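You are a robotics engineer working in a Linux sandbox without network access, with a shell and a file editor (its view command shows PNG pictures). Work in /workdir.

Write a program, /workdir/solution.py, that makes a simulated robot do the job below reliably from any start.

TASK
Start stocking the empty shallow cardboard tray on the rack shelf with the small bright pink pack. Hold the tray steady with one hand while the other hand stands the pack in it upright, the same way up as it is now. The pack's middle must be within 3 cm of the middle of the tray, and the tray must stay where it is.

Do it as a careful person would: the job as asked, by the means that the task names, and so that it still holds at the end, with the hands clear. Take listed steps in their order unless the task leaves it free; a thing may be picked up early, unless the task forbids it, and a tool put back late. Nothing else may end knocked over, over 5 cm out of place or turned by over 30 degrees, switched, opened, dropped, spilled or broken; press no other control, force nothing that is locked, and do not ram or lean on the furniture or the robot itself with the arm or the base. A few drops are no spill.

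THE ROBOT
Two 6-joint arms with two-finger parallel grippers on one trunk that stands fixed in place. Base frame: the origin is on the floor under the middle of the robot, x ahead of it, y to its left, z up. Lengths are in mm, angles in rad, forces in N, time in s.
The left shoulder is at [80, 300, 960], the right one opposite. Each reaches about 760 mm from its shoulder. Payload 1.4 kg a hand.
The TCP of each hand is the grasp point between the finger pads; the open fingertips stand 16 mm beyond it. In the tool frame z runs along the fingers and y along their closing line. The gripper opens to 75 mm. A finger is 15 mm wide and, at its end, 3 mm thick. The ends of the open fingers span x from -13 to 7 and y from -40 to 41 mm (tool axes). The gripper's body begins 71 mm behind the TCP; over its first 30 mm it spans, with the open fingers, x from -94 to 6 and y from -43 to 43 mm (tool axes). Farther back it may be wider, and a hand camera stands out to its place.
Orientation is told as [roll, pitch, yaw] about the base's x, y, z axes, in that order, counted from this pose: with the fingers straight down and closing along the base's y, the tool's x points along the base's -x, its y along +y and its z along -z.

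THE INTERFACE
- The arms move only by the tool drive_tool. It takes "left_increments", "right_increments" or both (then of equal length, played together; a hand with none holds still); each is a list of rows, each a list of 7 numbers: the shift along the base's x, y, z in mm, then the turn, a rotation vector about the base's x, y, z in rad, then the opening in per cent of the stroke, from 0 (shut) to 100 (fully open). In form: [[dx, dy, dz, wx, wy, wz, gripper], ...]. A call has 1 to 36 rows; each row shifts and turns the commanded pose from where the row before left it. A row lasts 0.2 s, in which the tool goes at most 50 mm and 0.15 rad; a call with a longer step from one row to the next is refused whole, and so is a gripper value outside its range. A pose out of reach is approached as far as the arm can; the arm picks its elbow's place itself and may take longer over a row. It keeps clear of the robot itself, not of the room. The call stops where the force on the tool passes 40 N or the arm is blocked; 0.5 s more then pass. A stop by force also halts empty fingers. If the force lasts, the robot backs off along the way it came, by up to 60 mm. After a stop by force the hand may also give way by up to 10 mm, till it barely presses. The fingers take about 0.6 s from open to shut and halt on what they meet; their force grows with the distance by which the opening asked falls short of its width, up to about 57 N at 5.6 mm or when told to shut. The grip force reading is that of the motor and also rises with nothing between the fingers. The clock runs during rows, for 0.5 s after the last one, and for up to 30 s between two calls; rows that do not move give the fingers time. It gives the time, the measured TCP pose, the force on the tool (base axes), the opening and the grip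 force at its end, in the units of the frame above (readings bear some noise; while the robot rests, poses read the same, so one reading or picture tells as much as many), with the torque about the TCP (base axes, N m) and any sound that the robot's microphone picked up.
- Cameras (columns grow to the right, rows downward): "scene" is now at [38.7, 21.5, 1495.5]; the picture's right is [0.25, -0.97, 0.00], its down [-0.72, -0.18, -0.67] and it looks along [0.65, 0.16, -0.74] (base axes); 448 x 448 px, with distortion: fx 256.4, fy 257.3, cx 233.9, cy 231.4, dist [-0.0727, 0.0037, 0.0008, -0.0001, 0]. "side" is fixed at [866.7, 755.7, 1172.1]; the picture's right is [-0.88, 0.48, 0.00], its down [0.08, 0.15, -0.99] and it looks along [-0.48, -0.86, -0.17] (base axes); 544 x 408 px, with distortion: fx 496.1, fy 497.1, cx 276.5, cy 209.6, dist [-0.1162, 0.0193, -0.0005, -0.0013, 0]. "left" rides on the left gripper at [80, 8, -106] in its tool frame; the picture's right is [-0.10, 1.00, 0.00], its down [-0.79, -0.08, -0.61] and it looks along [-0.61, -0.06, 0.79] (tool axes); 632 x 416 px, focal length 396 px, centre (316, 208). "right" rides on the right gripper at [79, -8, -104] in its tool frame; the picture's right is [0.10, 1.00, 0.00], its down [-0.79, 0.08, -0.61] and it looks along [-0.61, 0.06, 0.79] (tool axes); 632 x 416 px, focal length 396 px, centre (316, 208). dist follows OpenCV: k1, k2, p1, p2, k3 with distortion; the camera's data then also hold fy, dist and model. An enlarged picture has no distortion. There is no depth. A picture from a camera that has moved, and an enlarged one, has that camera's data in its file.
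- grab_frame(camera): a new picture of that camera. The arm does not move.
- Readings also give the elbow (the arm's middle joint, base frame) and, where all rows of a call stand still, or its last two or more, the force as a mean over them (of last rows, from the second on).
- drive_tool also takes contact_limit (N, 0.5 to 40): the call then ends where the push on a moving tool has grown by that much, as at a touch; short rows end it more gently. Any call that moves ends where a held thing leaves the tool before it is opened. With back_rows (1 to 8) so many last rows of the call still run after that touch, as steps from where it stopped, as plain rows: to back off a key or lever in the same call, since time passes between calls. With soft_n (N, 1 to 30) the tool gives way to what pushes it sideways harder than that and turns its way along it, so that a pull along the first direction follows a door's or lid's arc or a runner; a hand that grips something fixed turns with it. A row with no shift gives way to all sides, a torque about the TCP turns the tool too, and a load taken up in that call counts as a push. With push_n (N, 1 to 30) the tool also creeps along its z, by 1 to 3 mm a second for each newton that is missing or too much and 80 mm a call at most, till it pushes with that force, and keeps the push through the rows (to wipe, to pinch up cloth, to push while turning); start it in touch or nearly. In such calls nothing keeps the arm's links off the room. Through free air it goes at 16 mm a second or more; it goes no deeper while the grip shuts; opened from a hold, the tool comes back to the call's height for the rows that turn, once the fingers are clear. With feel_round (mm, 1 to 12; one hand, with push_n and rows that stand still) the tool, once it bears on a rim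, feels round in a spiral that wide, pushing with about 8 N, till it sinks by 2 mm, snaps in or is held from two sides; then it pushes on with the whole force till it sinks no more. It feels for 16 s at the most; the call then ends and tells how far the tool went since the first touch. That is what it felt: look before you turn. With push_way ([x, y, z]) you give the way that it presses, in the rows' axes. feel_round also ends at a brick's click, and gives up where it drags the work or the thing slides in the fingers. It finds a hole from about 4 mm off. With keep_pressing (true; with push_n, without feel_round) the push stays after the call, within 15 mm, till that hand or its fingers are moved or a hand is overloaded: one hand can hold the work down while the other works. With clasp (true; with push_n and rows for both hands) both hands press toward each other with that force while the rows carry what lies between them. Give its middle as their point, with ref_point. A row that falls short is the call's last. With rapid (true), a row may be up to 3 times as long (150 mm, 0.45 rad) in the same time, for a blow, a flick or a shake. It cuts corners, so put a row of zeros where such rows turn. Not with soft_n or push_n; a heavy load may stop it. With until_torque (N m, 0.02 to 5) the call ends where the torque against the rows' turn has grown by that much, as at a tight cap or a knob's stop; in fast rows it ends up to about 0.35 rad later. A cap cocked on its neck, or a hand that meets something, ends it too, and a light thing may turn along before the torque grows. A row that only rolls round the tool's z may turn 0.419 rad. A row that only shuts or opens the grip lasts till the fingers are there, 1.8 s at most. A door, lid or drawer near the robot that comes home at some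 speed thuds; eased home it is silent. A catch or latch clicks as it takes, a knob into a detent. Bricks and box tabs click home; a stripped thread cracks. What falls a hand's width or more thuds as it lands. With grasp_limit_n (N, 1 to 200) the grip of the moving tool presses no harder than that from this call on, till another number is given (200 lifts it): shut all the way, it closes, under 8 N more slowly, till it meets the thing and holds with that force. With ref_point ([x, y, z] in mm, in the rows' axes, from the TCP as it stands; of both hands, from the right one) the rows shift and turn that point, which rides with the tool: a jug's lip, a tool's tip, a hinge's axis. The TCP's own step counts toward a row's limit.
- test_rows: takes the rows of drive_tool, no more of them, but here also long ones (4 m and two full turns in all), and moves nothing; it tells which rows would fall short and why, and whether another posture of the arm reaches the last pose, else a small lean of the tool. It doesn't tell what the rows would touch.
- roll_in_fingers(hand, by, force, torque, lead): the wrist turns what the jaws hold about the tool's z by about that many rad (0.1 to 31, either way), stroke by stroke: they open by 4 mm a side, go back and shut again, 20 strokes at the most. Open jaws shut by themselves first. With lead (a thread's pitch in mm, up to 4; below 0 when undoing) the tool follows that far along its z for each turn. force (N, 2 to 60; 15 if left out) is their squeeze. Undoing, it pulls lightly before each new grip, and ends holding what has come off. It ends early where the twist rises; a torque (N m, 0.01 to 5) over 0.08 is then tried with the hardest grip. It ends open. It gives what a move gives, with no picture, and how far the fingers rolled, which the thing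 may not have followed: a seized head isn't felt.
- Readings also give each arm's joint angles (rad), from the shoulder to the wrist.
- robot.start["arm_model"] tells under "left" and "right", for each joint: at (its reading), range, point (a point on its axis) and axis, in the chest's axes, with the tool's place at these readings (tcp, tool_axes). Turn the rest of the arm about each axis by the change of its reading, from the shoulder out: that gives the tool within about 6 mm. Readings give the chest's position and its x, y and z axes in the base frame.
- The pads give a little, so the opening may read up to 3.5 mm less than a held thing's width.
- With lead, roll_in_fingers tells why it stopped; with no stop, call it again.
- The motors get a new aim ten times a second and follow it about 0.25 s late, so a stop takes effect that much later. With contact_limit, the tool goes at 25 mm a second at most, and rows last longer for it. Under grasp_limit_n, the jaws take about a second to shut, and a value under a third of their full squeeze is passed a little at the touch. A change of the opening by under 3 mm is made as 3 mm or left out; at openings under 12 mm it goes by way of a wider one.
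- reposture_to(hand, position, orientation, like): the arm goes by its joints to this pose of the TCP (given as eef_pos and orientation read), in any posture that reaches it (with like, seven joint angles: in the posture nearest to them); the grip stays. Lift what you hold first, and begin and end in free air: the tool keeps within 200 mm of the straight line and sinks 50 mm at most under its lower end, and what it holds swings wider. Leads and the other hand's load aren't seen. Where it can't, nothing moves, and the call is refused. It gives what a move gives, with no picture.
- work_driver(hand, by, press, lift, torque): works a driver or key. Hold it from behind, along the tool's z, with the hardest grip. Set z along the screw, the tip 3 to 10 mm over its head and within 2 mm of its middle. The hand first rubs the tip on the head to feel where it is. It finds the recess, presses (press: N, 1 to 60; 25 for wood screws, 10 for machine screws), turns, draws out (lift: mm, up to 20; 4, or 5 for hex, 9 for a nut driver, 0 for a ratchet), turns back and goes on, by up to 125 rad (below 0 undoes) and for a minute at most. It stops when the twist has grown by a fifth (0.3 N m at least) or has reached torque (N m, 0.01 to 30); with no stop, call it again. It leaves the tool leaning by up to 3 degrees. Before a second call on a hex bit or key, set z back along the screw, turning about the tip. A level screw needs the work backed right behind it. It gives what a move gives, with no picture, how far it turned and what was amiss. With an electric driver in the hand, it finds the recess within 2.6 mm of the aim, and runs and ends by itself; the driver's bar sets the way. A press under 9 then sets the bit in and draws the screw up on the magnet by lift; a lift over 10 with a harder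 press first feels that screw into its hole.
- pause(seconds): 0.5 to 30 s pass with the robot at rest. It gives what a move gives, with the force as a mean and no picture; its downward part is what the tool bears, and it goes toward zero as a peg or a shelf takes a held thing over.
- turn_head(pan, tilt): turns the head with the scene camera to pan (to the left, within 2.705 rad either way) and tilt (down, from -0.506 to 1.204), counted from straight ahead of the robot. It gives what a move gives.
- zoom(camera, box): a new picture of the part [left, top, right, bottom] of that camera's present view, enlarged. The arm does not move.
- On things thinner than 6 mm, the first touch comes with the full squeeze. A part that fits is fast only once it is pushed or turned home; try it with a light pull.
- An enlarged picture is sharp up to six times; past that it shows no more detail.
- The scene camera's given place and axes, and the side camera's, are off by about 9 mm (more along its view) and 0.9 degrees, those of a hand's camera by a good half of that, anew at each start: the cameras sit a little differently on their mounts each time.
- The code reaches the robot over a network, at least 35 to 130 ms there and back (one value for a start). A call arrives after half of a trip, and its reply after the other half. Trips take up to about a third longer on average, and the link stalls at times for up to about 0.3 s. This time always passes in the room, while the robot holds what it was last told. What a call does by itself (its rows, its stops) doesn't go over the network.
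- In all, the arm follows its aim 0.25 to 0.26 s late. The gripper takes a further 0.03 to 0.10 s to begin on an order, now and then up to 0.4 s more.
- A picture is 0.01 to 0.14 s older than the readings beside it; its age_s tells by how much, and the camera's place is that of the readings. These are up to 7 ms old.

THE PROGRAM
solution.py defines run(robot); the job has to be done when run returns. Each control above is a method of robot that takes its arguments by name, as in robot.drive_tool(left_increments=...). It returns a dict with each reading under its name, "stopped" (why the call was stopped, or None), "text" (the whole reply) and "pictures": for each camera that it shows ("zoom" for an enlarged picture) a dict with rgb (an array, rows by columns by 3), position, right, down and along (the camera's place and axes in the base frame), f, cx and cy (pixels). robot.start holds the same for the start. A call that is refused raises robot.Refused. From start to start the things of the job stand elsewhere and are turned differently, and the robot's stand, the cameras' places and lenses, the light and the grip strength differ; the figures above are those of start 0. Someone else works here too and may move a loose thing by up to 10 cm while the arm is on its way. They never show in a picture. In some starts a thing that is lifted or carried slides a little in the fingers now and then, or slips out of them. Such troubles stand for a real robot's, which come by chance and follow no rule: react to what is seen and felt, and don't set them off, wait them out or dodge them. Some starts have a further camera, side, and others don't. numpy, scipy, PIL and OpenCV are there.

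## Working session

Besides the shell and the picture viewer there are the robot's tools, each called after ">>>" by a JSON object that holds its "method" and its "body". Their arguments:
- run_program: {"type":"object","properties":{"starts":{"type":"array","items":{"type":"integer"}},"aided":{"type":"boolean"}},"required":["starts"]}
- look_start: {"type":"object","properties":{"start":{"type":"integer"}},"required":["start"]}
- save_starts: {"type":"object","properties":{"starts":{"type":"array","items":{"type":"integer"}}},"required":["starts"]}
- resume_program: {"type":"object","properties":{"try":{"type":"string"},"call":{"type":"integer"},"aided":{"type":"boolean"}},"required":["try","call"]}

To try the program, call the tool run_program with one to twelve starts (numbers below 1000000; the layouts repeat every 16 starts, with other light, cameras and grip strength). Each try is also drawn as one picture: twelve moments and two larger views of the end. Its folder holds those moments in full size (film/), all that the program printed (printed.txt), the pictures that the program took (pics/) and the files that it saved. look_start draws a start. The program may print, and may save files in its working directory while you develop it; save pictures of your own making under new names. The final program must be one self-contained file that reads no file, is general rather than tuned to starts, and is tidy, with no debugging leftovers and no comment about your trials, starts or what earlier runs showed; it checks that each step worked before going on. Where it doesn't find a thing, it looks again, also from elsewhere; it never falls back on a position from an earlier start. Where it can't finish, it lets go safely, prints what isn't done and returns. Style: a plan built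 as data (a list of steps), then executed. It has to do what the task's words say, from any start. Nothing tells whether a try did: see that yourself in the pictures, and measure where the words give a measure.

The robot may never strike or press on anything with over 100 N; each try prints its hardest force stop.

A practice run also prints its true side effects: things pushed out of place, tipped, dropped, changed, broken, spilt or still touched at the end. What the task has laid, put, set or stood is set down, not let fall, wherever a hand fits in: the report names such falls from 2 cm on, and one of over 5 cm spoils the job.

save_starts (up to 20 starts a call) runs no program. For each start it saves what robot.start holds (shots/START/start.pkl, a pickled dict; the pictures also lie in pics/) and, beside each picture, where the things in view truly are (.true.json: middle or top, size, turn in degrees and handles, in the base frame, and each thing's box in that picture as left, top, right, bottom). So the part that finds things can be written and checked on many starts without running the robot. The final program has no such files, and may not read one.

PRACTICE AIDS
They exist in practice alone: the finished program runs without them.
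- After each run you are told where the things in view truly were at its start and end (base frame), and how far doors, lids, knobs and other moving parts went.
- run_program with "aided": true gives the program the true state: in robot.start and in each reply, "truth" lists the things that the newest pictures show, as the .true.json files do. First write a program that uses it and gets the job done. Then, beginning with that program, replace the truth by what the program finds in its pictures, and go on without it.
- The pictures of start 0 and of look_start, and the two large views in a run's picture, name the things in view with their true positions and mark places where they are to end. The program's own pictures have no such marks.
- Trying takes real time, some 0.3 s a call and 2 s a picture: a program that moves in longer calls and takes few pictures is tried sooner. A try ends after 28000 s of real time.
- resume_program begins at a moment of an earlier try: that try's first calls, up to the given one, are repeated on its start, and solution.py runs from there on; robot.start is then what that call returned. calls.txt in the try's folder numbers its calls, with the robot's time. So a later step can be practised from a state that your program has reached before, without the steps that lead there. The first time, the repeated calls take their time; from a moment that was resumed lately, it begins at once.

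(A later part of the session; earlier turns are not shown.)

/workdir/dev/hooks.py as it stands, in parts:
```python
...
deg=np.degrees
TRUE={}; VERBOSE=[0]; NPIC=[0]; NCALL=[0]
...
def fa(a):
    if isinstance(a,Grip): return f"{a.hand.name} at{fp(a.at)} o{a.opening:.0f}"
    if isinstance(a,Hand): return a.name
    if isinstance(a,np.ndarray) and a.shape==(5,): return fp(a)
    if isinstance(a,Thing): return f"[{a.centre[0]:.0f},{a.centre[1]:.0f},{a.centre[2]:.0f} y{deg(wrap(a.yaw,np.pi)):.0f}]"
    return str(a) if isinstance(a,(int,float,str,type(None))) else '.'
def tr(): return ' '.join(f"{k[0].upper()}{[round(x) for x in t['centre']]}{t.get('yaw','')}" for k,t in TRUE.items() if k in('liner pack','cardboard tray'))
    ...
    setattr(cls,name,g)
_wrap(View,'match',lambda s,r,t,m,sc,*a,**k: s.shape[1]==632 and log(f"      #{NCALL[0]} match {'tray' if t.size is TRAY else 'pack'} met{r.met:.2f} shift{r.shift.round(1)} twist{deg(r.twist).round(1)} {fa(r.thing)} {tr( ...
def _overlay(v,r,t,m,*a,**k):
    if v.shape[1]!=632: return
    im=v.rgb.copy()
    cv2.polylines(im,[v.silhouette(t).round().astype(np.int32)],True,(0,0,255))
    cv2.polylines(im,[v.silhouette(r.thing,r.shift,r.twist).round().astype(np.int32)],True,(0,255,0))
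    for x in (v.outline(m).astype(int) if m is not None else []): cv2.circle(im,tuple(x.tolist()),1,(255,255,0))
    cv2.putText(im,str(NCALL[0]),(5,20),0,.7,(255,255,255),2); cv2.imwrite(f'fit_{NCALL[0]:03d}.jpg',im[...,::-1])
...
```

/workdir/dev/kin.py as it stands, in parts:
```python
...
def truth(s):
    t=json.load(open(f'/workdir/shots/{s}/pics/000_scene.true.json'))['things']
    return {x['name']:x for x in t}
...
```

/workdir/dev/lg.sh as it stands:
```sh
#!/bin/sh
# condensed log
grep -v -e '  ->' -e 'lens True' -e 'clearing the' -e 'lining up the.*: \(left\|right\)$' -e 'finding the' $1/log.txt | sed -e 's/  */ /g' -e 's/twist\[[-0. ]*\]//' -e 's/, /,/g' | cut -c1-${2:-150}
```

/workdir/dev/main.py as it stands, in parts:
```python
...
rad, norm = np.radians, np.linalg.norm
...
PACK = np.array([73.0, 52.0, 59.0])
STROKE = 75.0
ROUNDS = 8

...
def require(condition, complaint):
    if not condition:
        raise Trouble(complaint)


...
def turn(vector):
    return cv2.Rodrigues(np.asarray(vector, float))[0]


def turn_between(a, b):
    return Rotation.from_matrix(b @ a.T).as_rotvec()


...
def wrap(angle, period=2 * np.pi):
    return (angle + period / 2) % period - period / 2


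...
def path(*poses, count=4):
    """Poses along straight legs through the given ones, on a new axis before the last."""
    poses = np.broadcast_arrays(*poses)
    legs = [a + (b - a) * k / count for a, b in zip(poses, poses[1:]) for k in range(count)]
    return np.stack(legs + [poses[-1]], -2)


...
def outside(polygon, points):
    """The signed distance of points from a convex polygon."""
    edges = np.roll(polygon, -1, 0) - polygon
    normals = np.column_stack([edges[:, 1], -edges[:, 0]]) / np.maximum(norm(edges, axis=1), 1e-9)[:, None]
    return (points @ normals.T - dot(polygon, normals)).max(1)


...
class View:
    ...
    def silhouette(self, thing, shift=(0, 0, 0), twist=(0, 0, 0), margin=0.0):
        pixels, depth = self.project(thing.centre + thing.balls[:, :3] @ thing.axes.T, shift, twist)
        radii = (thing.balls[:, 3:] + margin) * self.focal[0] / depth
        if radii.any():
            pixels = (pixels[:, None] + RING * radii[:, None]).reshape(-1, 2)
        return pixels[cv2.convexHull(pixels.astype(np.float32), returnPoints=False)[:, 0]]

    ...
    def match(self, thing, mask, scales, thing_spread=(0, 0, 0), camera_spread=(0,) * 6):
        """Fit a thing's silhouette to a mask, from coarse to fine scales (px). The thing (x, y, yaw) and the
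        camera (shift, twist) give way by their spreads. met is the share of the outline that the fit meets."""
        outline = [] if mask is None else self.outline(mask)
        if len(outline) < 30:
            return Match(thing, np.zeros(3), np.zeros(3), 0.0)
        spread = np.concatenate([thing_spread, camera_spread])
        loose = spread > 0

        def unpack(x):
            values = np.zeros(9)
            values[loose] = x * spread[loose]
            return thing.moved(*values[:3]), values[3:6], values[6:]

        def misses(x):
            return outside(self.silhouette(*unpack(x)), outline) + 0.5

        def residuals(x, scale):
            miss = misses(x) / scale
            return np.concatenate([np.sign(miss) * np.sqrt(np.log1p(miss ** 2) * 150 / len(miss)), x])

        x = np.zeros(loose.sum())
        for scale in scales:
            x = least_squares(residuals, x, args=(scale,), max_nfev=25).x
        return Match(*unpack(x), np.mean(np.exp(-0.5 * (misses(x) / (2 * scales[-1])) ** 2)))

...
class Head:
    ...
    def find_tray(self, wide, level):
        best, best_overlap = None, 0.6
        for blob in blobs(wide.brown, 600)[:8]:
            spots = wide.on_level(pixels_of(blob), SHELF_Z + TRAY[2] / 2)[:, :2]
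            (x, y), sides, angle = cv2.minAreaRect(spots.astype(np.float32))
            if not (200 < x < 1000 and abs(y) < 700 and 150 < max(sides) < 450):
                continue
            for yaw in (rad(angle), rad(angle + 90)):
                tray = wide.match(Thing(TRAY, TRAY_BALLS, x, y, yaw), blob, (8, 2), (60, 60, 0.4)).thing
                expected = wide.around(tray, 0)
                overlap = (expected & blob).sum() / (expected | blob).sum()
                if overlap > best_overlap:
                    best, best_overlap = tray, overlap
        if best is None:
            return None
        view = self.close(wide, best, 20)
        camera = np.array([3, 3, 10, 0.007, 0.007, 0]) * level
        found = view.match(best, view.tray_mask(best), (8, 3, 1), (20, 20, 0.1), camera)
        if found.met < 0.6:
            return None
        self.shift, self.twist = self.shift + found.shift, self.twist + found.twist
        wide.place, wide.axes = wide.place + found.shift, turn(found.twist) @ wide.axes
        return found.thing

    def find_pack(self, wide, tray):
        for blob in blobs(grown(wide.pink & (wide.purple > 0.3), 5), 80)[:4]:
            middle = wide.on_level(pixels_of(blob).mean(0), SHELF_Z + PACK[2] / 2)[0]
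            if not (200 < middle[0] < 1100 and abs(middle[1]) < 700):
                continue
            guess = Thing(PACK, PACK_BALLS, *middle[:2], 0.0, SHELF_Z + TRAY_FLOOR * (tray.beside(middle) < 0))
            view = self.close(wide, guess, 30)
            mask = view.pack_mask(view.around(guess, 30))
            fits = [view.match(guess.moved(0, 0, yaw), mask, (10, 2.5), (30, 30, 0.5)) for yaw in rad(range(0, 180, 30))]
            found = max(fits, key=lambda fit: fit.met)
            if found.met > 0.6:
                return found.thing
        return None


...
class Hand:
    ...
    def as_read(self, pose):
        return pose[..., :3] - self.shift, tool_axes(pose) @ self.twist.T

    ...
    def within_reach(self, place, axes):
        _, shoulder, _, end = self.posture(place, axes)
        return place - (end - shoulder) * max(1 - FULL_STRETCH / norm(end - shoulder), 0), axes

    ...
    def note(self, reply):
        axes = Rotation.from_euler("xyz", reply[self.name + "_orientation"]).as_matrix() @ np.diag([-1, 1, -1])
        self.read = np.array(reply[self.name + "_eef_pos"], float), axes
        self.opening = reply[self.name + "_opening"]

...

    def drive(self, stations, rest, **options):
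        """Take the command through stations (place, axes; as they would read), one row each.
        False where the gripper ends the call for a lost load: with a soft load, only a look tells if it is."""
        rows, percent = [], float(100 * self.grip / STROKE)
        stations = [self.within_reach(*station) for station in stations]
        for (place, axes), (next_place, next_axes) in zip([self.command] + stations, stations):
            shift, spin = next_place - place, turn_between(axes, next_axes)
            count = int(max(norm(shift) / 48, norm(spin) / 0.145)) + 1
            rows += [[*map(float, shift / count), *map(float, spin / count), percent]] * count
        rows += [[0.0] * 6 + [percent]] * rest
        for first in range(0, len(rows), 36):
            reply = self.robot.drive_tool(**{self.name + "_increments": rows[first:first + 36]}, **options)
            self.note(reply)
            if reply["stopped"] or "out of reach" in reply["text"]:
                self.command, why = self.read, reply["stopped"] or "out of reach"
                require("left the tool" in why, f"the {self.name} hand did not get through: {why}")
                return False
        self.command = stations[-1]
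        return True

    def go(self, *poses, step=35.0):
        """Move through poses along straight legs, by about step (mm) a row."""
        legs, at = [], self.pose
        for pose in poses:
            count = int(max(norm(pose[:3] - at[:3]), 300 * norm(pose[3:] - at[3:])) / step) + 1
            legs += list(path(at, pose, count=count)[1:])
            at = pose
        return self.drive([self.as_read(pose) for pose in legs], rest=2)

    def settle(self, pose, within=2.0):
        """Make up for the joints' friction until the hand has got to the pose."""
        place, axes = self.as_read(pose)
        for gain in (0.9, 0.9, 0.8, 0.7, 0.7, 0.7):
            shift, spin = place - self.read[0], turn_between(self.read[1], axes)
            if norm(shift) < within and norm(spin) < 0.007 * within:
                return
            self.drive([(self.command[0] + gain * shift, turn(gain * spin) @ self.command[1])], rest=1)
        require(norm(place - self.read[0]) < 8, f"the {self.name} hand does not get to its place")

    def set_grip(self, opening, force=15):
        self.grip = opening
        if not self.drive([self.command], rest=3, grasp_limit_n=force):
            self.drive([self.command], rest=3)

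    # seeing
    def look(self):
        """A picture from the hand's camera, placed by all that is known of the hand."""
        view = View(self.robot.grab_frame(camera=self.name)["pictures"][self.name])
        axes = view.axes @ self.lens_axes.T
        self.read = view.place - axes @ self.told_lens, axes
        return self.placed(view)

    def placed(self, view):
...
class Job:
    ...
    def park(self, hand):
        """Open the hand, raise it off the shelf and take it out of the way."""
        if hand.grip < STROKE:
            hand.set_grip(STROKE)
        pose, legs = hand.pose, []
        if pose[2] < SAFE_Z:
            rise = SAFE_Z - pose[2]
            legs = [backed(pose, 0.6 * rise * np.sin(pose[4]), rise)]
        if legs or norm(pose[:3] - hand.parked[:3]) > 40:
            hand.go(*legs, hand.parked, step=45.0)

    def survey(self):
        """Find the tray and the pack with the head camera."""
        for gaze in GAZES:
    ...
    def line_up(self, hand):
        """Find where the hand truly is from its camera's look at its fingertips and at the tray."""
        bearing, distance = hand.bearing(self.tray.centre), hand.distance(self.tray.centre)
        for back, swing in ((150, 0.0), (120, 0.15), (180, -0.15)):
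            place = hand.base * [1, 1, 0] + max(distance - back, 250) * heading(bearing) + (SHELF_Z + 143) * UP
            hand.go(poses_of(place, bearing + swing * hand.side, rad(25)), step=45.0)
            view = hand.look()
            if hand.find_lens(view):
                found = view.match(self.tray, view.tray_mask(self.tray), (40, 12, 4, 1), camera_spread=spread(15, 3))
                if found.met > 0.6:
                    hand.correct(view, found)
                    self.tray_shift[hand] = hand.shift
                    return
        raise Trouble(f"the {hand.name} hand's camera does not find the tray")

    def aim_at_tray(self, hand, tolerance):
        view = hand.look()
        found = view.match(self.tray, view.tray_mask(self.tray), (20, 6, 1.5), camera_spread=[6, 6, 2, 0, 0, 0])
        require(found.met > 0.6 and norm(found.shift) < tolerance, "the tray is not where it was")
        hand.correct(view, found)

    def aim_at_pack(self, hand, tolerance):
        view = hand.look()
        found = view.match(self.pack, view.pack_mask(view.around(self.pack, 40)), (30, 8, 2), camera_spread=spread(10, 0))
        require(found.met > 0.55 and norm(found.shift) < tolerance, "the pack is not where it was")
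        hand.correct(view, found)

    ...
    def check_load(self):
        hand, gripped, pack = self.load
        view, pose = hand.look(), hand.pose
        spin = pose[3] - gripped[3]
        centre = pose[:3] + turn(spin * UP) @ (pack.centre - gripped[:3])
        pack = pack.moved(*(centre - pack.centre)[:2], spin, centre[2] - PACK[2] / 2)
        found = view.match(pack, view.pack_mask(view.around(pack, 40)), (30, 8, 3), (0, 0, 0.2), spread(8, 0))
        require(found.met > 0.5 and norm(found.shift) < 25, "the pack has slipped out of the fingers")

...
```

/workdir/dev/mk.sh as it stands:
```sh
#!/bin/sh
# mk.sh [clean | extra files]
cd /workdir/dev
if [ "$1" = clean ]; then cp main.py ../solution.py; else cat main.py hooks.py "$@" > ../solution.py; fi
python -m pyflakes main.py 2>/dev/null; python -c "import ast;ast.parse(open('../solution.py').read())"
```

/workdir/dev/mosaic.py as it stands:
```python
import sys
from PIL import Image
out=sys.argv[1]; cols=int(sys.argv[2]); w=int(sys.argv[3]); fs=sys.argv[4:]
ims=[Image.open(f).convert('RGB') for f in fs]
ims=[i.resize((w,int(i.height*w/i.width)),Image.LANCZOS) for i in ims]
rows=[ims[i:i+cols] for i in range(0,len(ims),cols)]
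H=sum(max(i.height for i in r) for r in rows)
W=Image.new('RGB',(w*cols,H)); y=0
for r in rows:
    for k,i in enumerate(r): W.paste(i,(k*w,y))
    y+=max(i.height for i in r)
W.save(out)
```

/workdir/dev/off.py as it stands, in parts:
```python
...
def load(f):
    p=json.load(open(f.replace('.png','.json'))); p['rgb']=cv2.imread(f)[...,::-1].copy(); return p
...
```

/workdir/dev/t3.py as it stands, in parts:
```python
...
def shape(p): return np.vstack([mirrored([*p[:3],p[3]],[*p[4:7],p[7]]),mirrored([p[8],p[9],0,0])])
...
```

```bash
cd /workdir && dev/lg.sh runs/017_start0 | sed -n '/taking the/,$p' | grep -v settle; echo; dev/lg.sh runs/017_start5 | sed -n '/pinching/,/holding/p' | grep -v settle; echo; dev/lg.sh runs/017_start6 | grep -v -e settle -e ' c[0-9]' -e 'match tray'
```

```text
#29 taking the pack: right at(715,-83,h40 az15 p56) o42
 #31 match pack met0.97 shift[ 2.7 5.5 -1.5]  [727,-82,902 y1] C[536,115,887]-19.0 L[715,-93,902]1.0
 #34 match pack met0.96 shift[ 1.3 3.5 -1.9]  [727,-82,902 y1] C[535,115,887]-19.0 L[715,-93,902]1.0
 #42 match pack met0.80 shift[-2.7 -2.1 1.3]  [727,-82,902 y1] C[535,115,887]-19.0 L[715,-93,902]1.0
 !! 44 stopped in row 2 (right hand): the held thing left the tool; the commanded pose is now the measured one
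 #45 grip right (42.0,) 41.6 (714,-83,h38 az15 p56)
 #46 match pack met0.91 shift[ 2.7 -1. 0.8]  [727,-83,902 y10] C[535,115,887]-19.0 L[716,-91,903]
#46 carrying the pack: (702,-87,h84 az15 p56) (534,122,h84 az41 p56)
 c47 [699.5,-94.9,943.4] 41.6 4.7 C[535,115,887]-19.0 L[703,-95,933]
 c48 [698.8,-95.2,954.8] 41.6 3.9 C[535,115,887]-19.0 L[703,-96,945]
 c49 [699.7,-95.2,959.8] 41.6 4.0 C[535,115,887]-19.0 L[703,-95,950]
 #50 match pack met0.98 shift[ 0.6 -1.5 0.3]  [715,-87,950 y8] C[535,115,887]-19.0 L[703,-96,950]
 c51 [530.5,110.7,944.4] 41.6 4.0 C[535,115,887]-19.0 L[533,111,931]
 c52 [531.5,112.4,949.2] 41.6 4.1 C[535,115,887]-19.0 L[535,112,936]
 c53 [532.6,115.0,960.8] 41.6 4.0 C[535,115,887]-19.0 L[535,115,947]
 c54 [532.1,115.0,960.5] 41.6 3.9 C[535,115,887]-19.0 L[535,115,947]
 #55 match pack met0.95 shift[-1.5 -3.6 -1.4]  [546,129,951 y34] C[535,115,887]-19.0 L[535,115,947]
#55 standing the pack in the tray: (534,122,h44 az41 p56)
 c56 [530.3,113.1,921.6] 41.6 3.9 C[535,115,887]-19.0 L[533,114,909]
 c57 [532.1,114.4,918.5] 41.6 4.2 C[535,115,887]-19.0 L[534,115,907]
 c58 [531.9,114.6,919.0] 74.5 0.0 C[535,115,887]-19.0 L[534,114,907]
 #58 grip right (75.0,) 74.5 (534,122,h45 az41 p56)
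 c59 [467.7,56.9,1012.0] 74.5 0.0 C[535,115,887]-19.0 L[534,114,907]
#60 letting go of the tray: left
 #61 grip left (75.0,) 75.0 (603,191,h33 az-18 p29)
 survey tray [543,126,887 y-18] pack [536,117,906 y33] C[535,115,887]-18.0 L[527,106,907]

#12 pinching the pack: right at(701,-30,h45 az38 p62) o42
 #14 match pack met0.94 shift[ 7.2 2.9 -2.5]  [726,-17,902 y-8] C[479,18,887]156.0 L[717,-39,902]-9.0
 #17 match pack met0.70 shift[-1.9 1.5 -0. ]  [726,-17,902 y-8] C[479,18,887]156.0 L[717,-39,902]-9.0
 #20 match pack met0.69 shift[-1.1 2.8 3.2]  [726,-17,902 y-8] C[479,18,887]156.0 L[717,-39,902]-9.0
 #22 grip right (np.float64(42.109167308418684),) 42.6 (703,-28,h43 az38 p62)
 #23 match pack met0.86 shift[-6.5 -2. 1.1]  [726,-17,902 y1] C[479,18,887]156.0 L[721,-39,902]
#23 drawing the pack nearer: (688,-48,h52 az38 p62) (662,-97,h52 az58 p62)
 c24 [688.1,-62.2,909.9] 42.5 2.3 C[479,18,887]156.0 L[708,-51,903]
 c25 [686.0,-69.6,912.4] 42.5 2.7 C[479,18,887]156.0 L[705,-59,904]
 c26 [684.3,-68.3,913.3] 42.5 3.1 C[479,18,887]156.0 L[704,-59,904]
 c27 [684.2,-67.2,914.3] 42.5 2.2 C[479,18,887]156.0 L[704,-59,905]
 c28 [685.8,-66.5,917.0] 42.5 2.6 C[479,18,887]156.0 L[706,-59,908]
 #29 match pack met0.77 shift[-0.8 3.7 3.2]  [709,-37,910 y10] C[479,18,887]156.0 L[706,-59,908]
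 c30 [659.6,-112.7,909.9] 42.5 2.5 C[479,18,887]156.0 L[675,-94,903]
 c31 [659.4,-117.3,912.4] 42.5 2.3 C[479,18,887]156.0 L[674,-99,904]
 c32 [660.5,-116.6,915.4] 42.5 2.1 C[479,18,887]156.0 L[675,-99,907]
 #33 match pack met0.83 shift[-0.5 3.1 3. ]  [680,-80,908 y29] C[479,18,887]156.0 L[675,-99,907]
#33 setting the pack down: (662,-97,h45 az58 p62)
 c34 [660.0,-114.8,910.8] 42.5 2.9 C[479,18,887]156.0 L[676,-99,903]
 c35 [659.9,-114.5,910.7] 75.0 0.1 C[479,18,887]156.0 L[676,-99,903]
 #35 grip right (75.0,) 75.0 (661,-96,h45 az58 p62)
 c36 [614.1,-191.8,1002.5] 75.0 0.0 C[479,18,887]156.0 L[676,-99,903]
 survey tray [484,36,887 y-23] pack [683,-79,902 y13] C[479,18,887]156.0 L[676,-99,903]
 #42 match tray met0.98 shift[0.8 1.1 0.1] twist[ 0.2 0. -0. ] [484,36,887 y-23] C[479,18,887]156.0 L[676,-99,903]
 #45 match tray met0.98 shift[-5.9 -5.4 -3.4] twist[ 0. -0.4 -0.4] [484,36,887 y-23] C[479,18,887]156.0 L[676,-99,903]
#46 holding the tray: left at(413,151,h28 az-23 p48) o2

 survey tray [493,-58,887 y-90] pack [662,-75,902 y81] C[487,-61,887]-90.0 L[653,-79,902]82.0
#12 pinching the pack: right at(651,-101,h40 az50 p46) o43
 #14 match pack met0.92 shift[ 1. 5.8 -2.6]  [662,-75,902 y81] C[487,-61,887]-90.0 L[653,-79,902]82.0
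 #17 match pack met0.84 shift[ 3. -2.5 -3.2]  [662,-75,902 y81] C[487,-61,887]-90.0 L[653,-79,902]82.0
 #24 match pack met0.50 shift[ 3.3 -0.1 -4.6]  [662,-75,902 y81] C[487,-61,887]-90.0 L[653,-79,902]82.0
TROUBLE pinching the pack: the pack is not where it was
 survey tray [493,-58,887 y-90] pack [662,-75,902 y81] C[487,-61,887]-90.0 L[653,-79,902]82.0
#34 pinching the pack: right at(651,-101,h40 az50 p46) o43
 #36 match pack met0.92 shift[ 1.3 6. -2.2]  [662,-75,902 y81] C[487,-61,887]-90.0 L[653,-79,902]82.0
 #39 match pack met0.82 shift[ 2.9 -3.1 -3.3]  [662,-75,902 y81] C[487,-61,887]-90.0 L[653,-79,902]82.0
 #44 match pack met0.52 shift[ 3.4 0.2 -4.6]  [662,-75,902 y81] C[487,-61,887]-90.0 L[653,-79,902]82.0
TROUBLE pinching the pack: the pack is not where it was
 survey tray [493,-58,887 y-90] pack [662,-75,902 y81] C[487,-61,887]-90.0 L[653,-79,902]82.0
#54 pinching the pack: right at(651,-101,h40 az50 p46) o43
 #56 match pack met0.91 shift[ 1.4 6.3 -2.4]  [662,-75,902 y81] C[487,-61,887]-90.0 L[653,-79,902]82.0
 #59 match pack met0.84 shift[ 2.2 -2.9 -2.5]  [662,-75,902 y81] C[487,-61,887]-90.0 L[653,-79,902]82.0
 #64 match pack met0.52 shift[ 3.5 0.4 -5.4]  [662,-75,902 y81] C[487,-61,887]-90.0 L[653,-79,902]82.0
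TROUBLE pinching the pack: the pack is not where it was
 survey tray [493,-58,887 y-90] pack [662,-75,902 y81] C[487,-61,887]-90.0 L[653,-79,902]82.0
#74 pinching the pack: right at(651,-100,h40 az50 p46) o43
 #76 match pack met0.92 shift[ 1.5 6.7 -3.1]  [662,-75,902 y81] C[487,-61,887]-90.0 L[653,-79,902]82.0
 #78 match pack met0.84 shift[ 2.1 -3.3 -2. ]  [662,-75,902 y81] C[487,-61,887]-90.0 L[653,-79,902]82.0
 #83 match pack met0.56 shift[ 2.5 2.5 -5.1]  [662,-75,902 y81] C[487,-61,887]-90.0 L[653,-79,902]82.0
 !! 87 stopped in row 2 (right hand): the held thing left the tool; the commanded pose is now the measured one
 #88 grip right (np.float64(43.368915145091115),) 42.5 (650,-101,h41 az50 p46)
 #89 match pack met0.75 shift[-2.7 3. 0.6]  [663,-75,902 y63] C[487,-61,887]-90.0 L[655,-78,903]
#89 drawing the pack nearer: (646,-106,h47 az50 p46) (621,-107,h47 az10 p46)
 #97 match pack met0.87 shift[-3.6 1.2 0.9]  [658,-80,911 y65] C[487,-61,887]-90.0 L[650,-84,912]
 #100 match pack met0.68 shift[-14. -0.3 -2.1]  [648,-95,904 y30] C[487,-61,887]-90.0 L[643,-101,903]
#100 setting the pack down: (621,-107,h40 az10 p46)
 #104 grip right (75.0,) 75.0 (620,-108,h36 az10 p46)
 survey tray [493,-58,887 y-90] pack [650,-97,902 y32] C[487,-61,887]-90.0 L[642,-100,903]
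#115 holding the tray: left at(533,91,h29 az0 p23) o2
 #124 grip left (1.5,) 2.6 (533,93,h25 az0 p23)
#125 taking the pack: right at(648,-99,h40 az32 p44) o42
 #127 match pack met0.94 shift[ 4.5 4. -7.7]  [650,-97,902 y32] C[486,-59,887]-90.0 L[642,-100,903]
 #130 match pack met0.96 shift[ 1.5 -1.1 -1.4]  [650,-97,902 y32] C[486,-59,887]-90.0 L[642,-100,903]
 #133 match pack met0.70 shift[ 6.6 0.3 -3.1]  [650,-97,902 y32] C[486,-59,887]-90.0 L[642,-100,903]
 !! 136 stopped in row 1 (right hand): the held thing left the tool; the commanded pose is now the measured one
 #137 grip right (42.0,) 41.1 (648,-98,h39 az31 p44)
 #138 match pack met0.79 shift[-5.9 -4.9 2.9]  [651,-97,902 y37] C[486,-59,887]-90.0 L[641,-98,903]
#138 carrying the pack: (634,-103,h84 az32 p44) (491,-60,h84 az39 p44)
 #141 match pack met0.93 shift[-4.8 -5.8 2.5]  [637,-102,945 y43] C[486,-59,887]-90.0 L[626,-101,945]
 #144 match pack met0.94 shift[-5. -8. 2.1]  [493,-59,946 y50] C[486,-59,887]-90.0 L[484,-62,947]
#144 standing the pack in the tray: (491,-60,h44 az39 p44)
 #147 grip right (75.0,) 75.0 (492,-60,h43 az39 p44)
#149 letting go of the tray: left
 #150 grip left (75.0,) 75.0 (533,91,h25 az0 p23)
```

```bash
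cd /workdir && python dev/mosaic.py dev/m.png 3 500 runs/017_start6/fit_{014,017,024,089,100,133}.jpg runs/017_start5/fit_{017,020,033}.jpg; cat > solution.py <<'EOF'
def log(*a): print(*a,file=open('log.txt','a'))
def run(robot):
    def d(h,rows,**k):
        r=robot.drive_tool(**{h+'_increments':[r+[0,0,0,100] for r in rows]},**k)
        t=robot.grab_frame(camera='scene')['truth']
        log(rows,'->',r[h+'_eef_pos'],[x['centre'] for x in t if x['name']=='liner pack'])
    robot.zoom(camera='side',box=[150,200,400,388])
    d('right',[[-11,-10,22]])
    robot.zoom(camera='side',box=[150,200,400,388])
    d('right',[[-11,-10,22]])
    robot.zoom(camera='side',box=[150,200,400,388])
    d('right',[[-22,-20,28]])
    robot.zoom(camera='side',box=[150,200,400,388])
    d('right',[[-22,-20,28]])
EOF
```

```text
(no output)
```

>>> {"method": "resume_program", "body": {"try": "017_start0", "call": 58, "aided": true}}

```text
start 0: the program ran to its end; ended at 84 s after 12 calls; force stops 0; side effects: delivery tray is still touched; picture: runs/018_start0/film.png
truly, at the start (base frame, mm): cardboard tray middle [536.0, 116.0, 887.0], turned -18.0 degrees; liner pack middle [715.0, -93.0, 902.0], turned 1.0 degrees; delivery tray top [536.0, 116.0, 876.0], turned -18.0 degrees; black flask flip lid middle [494.0, -404.0, 532.0], turned to 0.5 degrees (shut 0.0, open 125.0); black flask lock ring middle [463.0, -379.0, 511.0], turned to 0.0 degrees (shut 0.0, open 120.0); black flask button middle [464.0, -380.0, 504.0], slid to -0.0 (shut 0.0, open 3.0); black flask head middle [493.0, -403.0, 504.0], turned -128.0 degrees
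truly, at the end (base frame, mm): cardboard tray middle [535.0, 115.0, 887.0], turned -19.0 degrees; liner pack middle [534.0, 114.0, 907.0]; delivery tray top [535.0, 115.0, 876.0], turned -19.0 degrees; long pad pack middle [859.0, 97.0, 913.0], turned -92.0 degrees; night pad pack middle [875.0, 292.0, 912.0], turned -87.0 degrees; long pad pack middle [914.0, 96.0, 913.0], turned -93.0 degrees; day pad pack middle [860.0, -46.0, 914.0], turned -87.0 degrees; night pad pack middle [941.0, 284.0, 912.0], turned -89.0 degrees; long pad pack middle [969.0, 101.0, 913.0], turned -93.0 degrees; family pad pack middle [819.0, 489.0, 924.0], turned -93.0 degrees; day pad pack middle [931.0, -52.0, 913.0], turned -88.0 degrees; night pad pack middle [1007.0, 291.0, 913.0], turned -89.0 degrees; long pad pack middle [1024.0, 96.0, 913.0], turned -93.0 degrees; family pad pack middle [901.0, 490.0, 924.0], turned -91.0 degrees
truly, parts that move: black flask flip lid turns from 0 (shut) to 125 (open) degrees: 0.5 at the start, 0.5 to 0.5 on the way, 0.5 at the end; black flask lock ring turns from 0 (shut) to 120 (open) degrees: 0 at the start, 0 to 0 on the way, 0 at the end; black flask button slides from 0 (shut) to 3 (open) mm: -0 at the start, -0 to -0 on the way, -0 at the end
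```

View /workdir/dev/m.png

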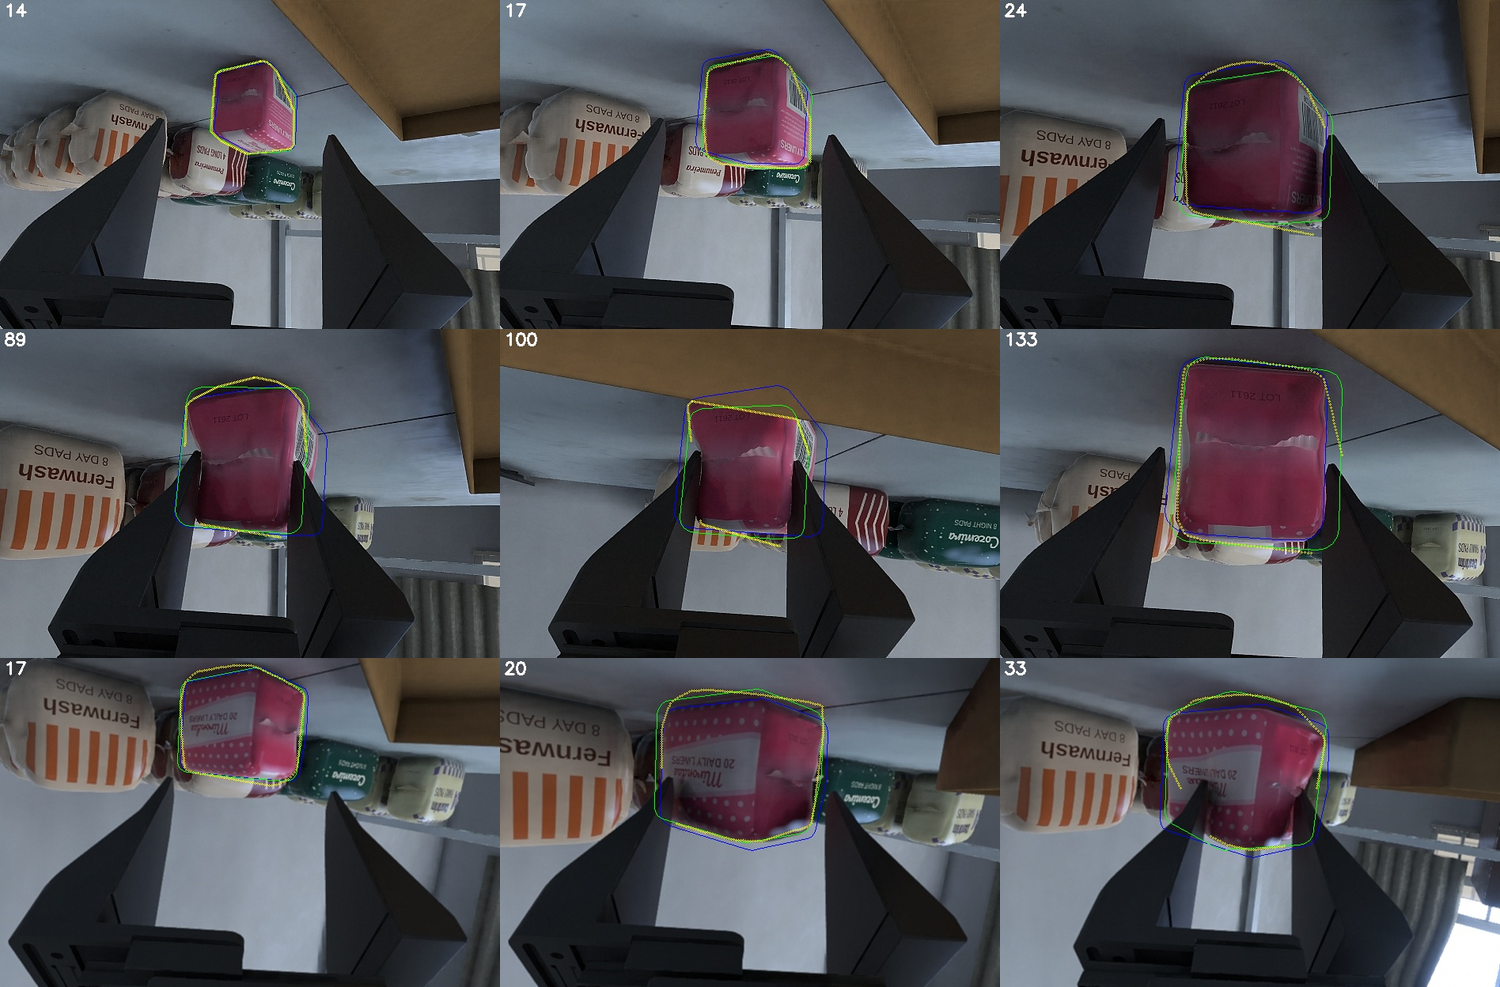

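```bash
cd /workdir && cat runs/018_start0/log.txt; python dev/mosaic.py dev/m0.png 2 560 $(ls runs/018_start0/pics/*zoom.png | tail -4); python dev/mosaic.py dev/m1.png 4 350 $(ls runs/017_start0/film/*.* | sed -n 9,12p)
```

```text
[[-11, -10, 22]] -> [522.7, 107.2, 923.8] [[534.0, 114.0, 907.0]]
[[-11, -10, 22]] -> [512.4, 98.1, 950.1] [[534.0, 114.0, 907.0]]
[[-22, -20, 28]] -> [490.3, 77.6, 980.1] [[534.0, 114.0, 907.0]]
[[-22, -20, 28]] -> [469.4, 57.6, 1009.1] [[534.0, 114.0, 907.0]]
```

View /workdir/dev/m0.png

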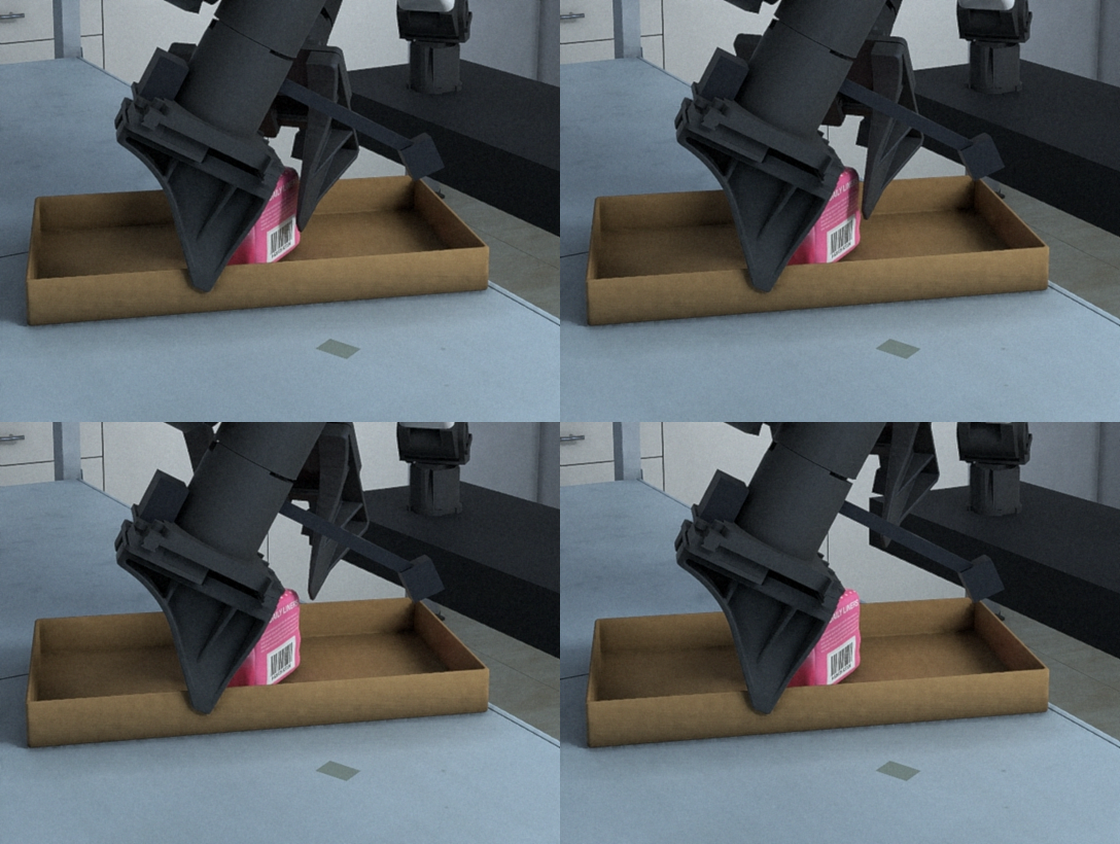

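```bash
cd /workdir
python - <<'EOF'
s=open('dev/main.py').read()
def rep(a,b,n=1):
    global s
    assert s.count(a)>=1,a
    s=s.replace(a,b)
a=s.index("    def drive(self, stations"); b=s.index("    # seeing")
s=s[:a]+'''    def drive(self, stations, rest, **options):
        """Go through stations (place and axes as they would read). The command keeps the lead that it has on the
        reading. False where the gripper ends the call for a lost load: with a soft load, only a look tells."""
        lead, lead_turn = self.command[0] - self.read[0], self.command[1] @ self.read[1].T
        commands = [self.command] + [self.within_reach(place + lead, lead_turn @ axes) for place, axes in stations]
        rows, percent = [], float(100 * self.grip / STROKE)
        for (place, axes), (next_place, next_axes) in zip(commands, commands[1:]):
            shift, spin = next_place - place, turn_between(axes, next_axes)
            count = int(max(norm(shift) / 48, norm(spin) / 0.145)) + 1
            rows += [[*map(float, shift / count), *map(float, spin / count), percent]] * count
        rows += [[0.0] * 6 + [percent]] * rest
        for first in range(0, len(rows), 36):
            reply = self.robot.drive_tool(**{self.name + "_increments": rows[first:first + 36]}, **options)
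            self.note(reply)
            if reply["stopped"] or "out of reach" in reply["text"]:
                self.command, why = self.read, reply["stopped"] or "out of reach"
                require("left the tool" in why, f"the {self.name} hand did not get through: {why}")
                return False
        self.command = commands[-1]
        return True

    def go(self, *poses, step=35.0):
        """Move through poses along straight legs, by about step (mm) a row."""
        legs, at = [], self.pose
        for pose in poses:
            count = int(max(norm(pose[:3] - at[:3]), 300 * norm(pose[3:] - at[3:])) / step) + 1
            legs += list(path(at, pose, count=count)[1:])
            at = pose
        return self.drive([self.as_read(pose) for pose in legs], rest=2)

    def settle(self, pose, within=2.5):
        """Make up for the joints' friction until the hand has got to the pose."""
        place, axes = self.within_reach(*self.as_read(pose))
        for gain in (0.9, 0.9, 0.8, 0.7, 0.7, 0.7):
            shift, spin = place - self.read[0], turn_between(self.read[1], axes)
            if norm(shift) < within and norm(spin) < 0.007 * within:
                return
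            self.drive([(self.read[0] + gain * shift, turn(gain * spin) @ self.read[1])], rest=1)
        require(norm(place - self.read[0]) < 9, f"the {self.name} hand does not get to its place")

    def set_grip(self, opening):
        self.grip = opening
        if not self.drive([], rest=4, grasp_limit_n=GRIP_FORCE):
            self.drive([], rest=3)

'''+s[b:]
rep("STROKE = 75.0\n","STROKE, GRIP_FORCE = 75.0, 15.0\n")
rep('''        if hand.grip < STROKE:
            hand.set_grip(STROKE)
        pose, legs''','''        if hand.grip < STROKE:
            hand.set_grip(min(hand.grip + 20, STROKE))
        pose, legs''')
rep('''            hand.go(*legs, hand.parked, step=45.0)
''','''            hand.go(*legs, hand.parked, step=45.0)
        if hand.grip < STROKE:
            hand.set_grip(STROKE)
''')
# scales in mm
rep('''from coarse to fine scales (px)''','''from coarse to fine scales (mm)''')
rep('''        loose = spread > 0
''','''        loose, pixel = spread > 0, norm(thing.centre - self.place) / self.focal[0]
''')
rep("return outside(self.silhouette(*unpack(x)), outline) + 0.5","return (outside(self.silhouette(*unpack(x)), outline) + 0.5) * pixel")
rep("blob, (8, 2), (60","blob, (24, 6), (60")
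rep("mask, (10, 2.5), (30","mask, (6, 1.5), (30")
rep("(40, 12, 4, 1)","(25, 8, 3, 1)")
rep("(20, 6, 1.5)","(12, 4, 1)")
rep("(30, 8, 2)","(20, 5, 1.5)")
rep("(30, 8, 3)","(12, 5, 2)")
rep("found.met > 0.55","found.met > 0.45")
open('dev/main.py','w').write(s)
s=open('dev/hooks.py').read()
s=s.replace("    if v.shape[1]!=632: return\n","""    if t.size is PACK: __import__('pickle').dump(dict(pic=dict(rgb=v.rgb,position=v.place,right=v.axes[:,0],down=v.axes[:,1],along=v.axes[:,2],f=v.focal[0],cx=v.middle[0],cy=v.middle[1]),gripper=np.packbits(v.gripper),thing=(*t.centre[:2],t.yaw,t.foot),args=(a,k),true=TRUE.get('liner pack')),open(f'view_{NCALL[0]:03d}.pkl','wb'))
    if v.shape[1]!=632: return
""")
s=s.replace("{fa(r.thing)} {tr()}","y{deg(wrap(r.thing.yaw,np.pi)):.0f} {tr()}")
open('dev/hooks.py','w').write(s)
EOF
dev/mk.sh; sed -i 's/^ROUNDS = 8/ROUNDS = 5/' solution.py
cd dev; python - <<'EOF'
import kin,numpy as np
for s in range(16):
    t=kin.truth(s); a=t['cardboard tray']; b=t['liner pack']
    import json
    T=json.load(open(f'/workdir/shots/{s}/pics/000_scene.true.json'))['things']
    st=[x for x in T if 'pad pack' in x['name']]
    fr={}
    for x in st:
        if x['name'] not in fr or x['centre'][0]<fr[x['name']][0]: fr[x['name']]=[int(x['centre'][0]),int(x['centre'][1])]
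    print(s,a['centre'][:2],a['yaw'],b['centre'][:2],b['yaw'],list(fr.values()))
print([(x['name'],x['size']) for x in st][:8]); print({x['name'] for x in T if x.get('centre',[0,0,0])[2]>860})
EOF
```

```text
0 [536.0, 116.0] -18.0 [715.0, -93.0] 1.0 []
1 [515.0, 177.0] 97.0 [672.0, -16.0] 159.0 []
2 [432.0, 230.0] -100.0 [596.0, 172.0] -175.0 []
3 [443.0, 13.0] 73.0 [630.0, -51.0] 144.0 []
4 [441.0, 58.0] -174.0 [669.0, 38.0] -82.0 []
5 [479.0, 18.0] 156.0 [717.0, -39.0] -9.0 []
6 [487.0, -61.0] -90.0 [653.0, -79.0] 82.0 []
7 [454.0, 7.0] -87.0 [593.0, 15.0] -178.0 []
8 [473.0, 201.0] -96.0 [670.0, 105.0] 22.0 []
9 [443.0, 21.0] 92.0 [667.0, 51.0] -103.0 []
10 [452.0, 12.0] 106.0 [694.0, -60.0] 145.0 []
11 [530.0, 66.0] -6.0 [489.0, -144.0] 123.0 []
12 [485.0, 31.0] 102.0 [754.0, -93.0] -134.0 []
13 [525.0, 88.0] 89.0 [664.0, -133.0] -179.0 []
14 [425.0, -175.0] 92.0 [595.0, -125.0] -29.0 []
15 [450.0, -3.0] 95.0 [623.0, 0.0] -22.0 []
[]
{'cardboard tray', 'liner pack'}
```

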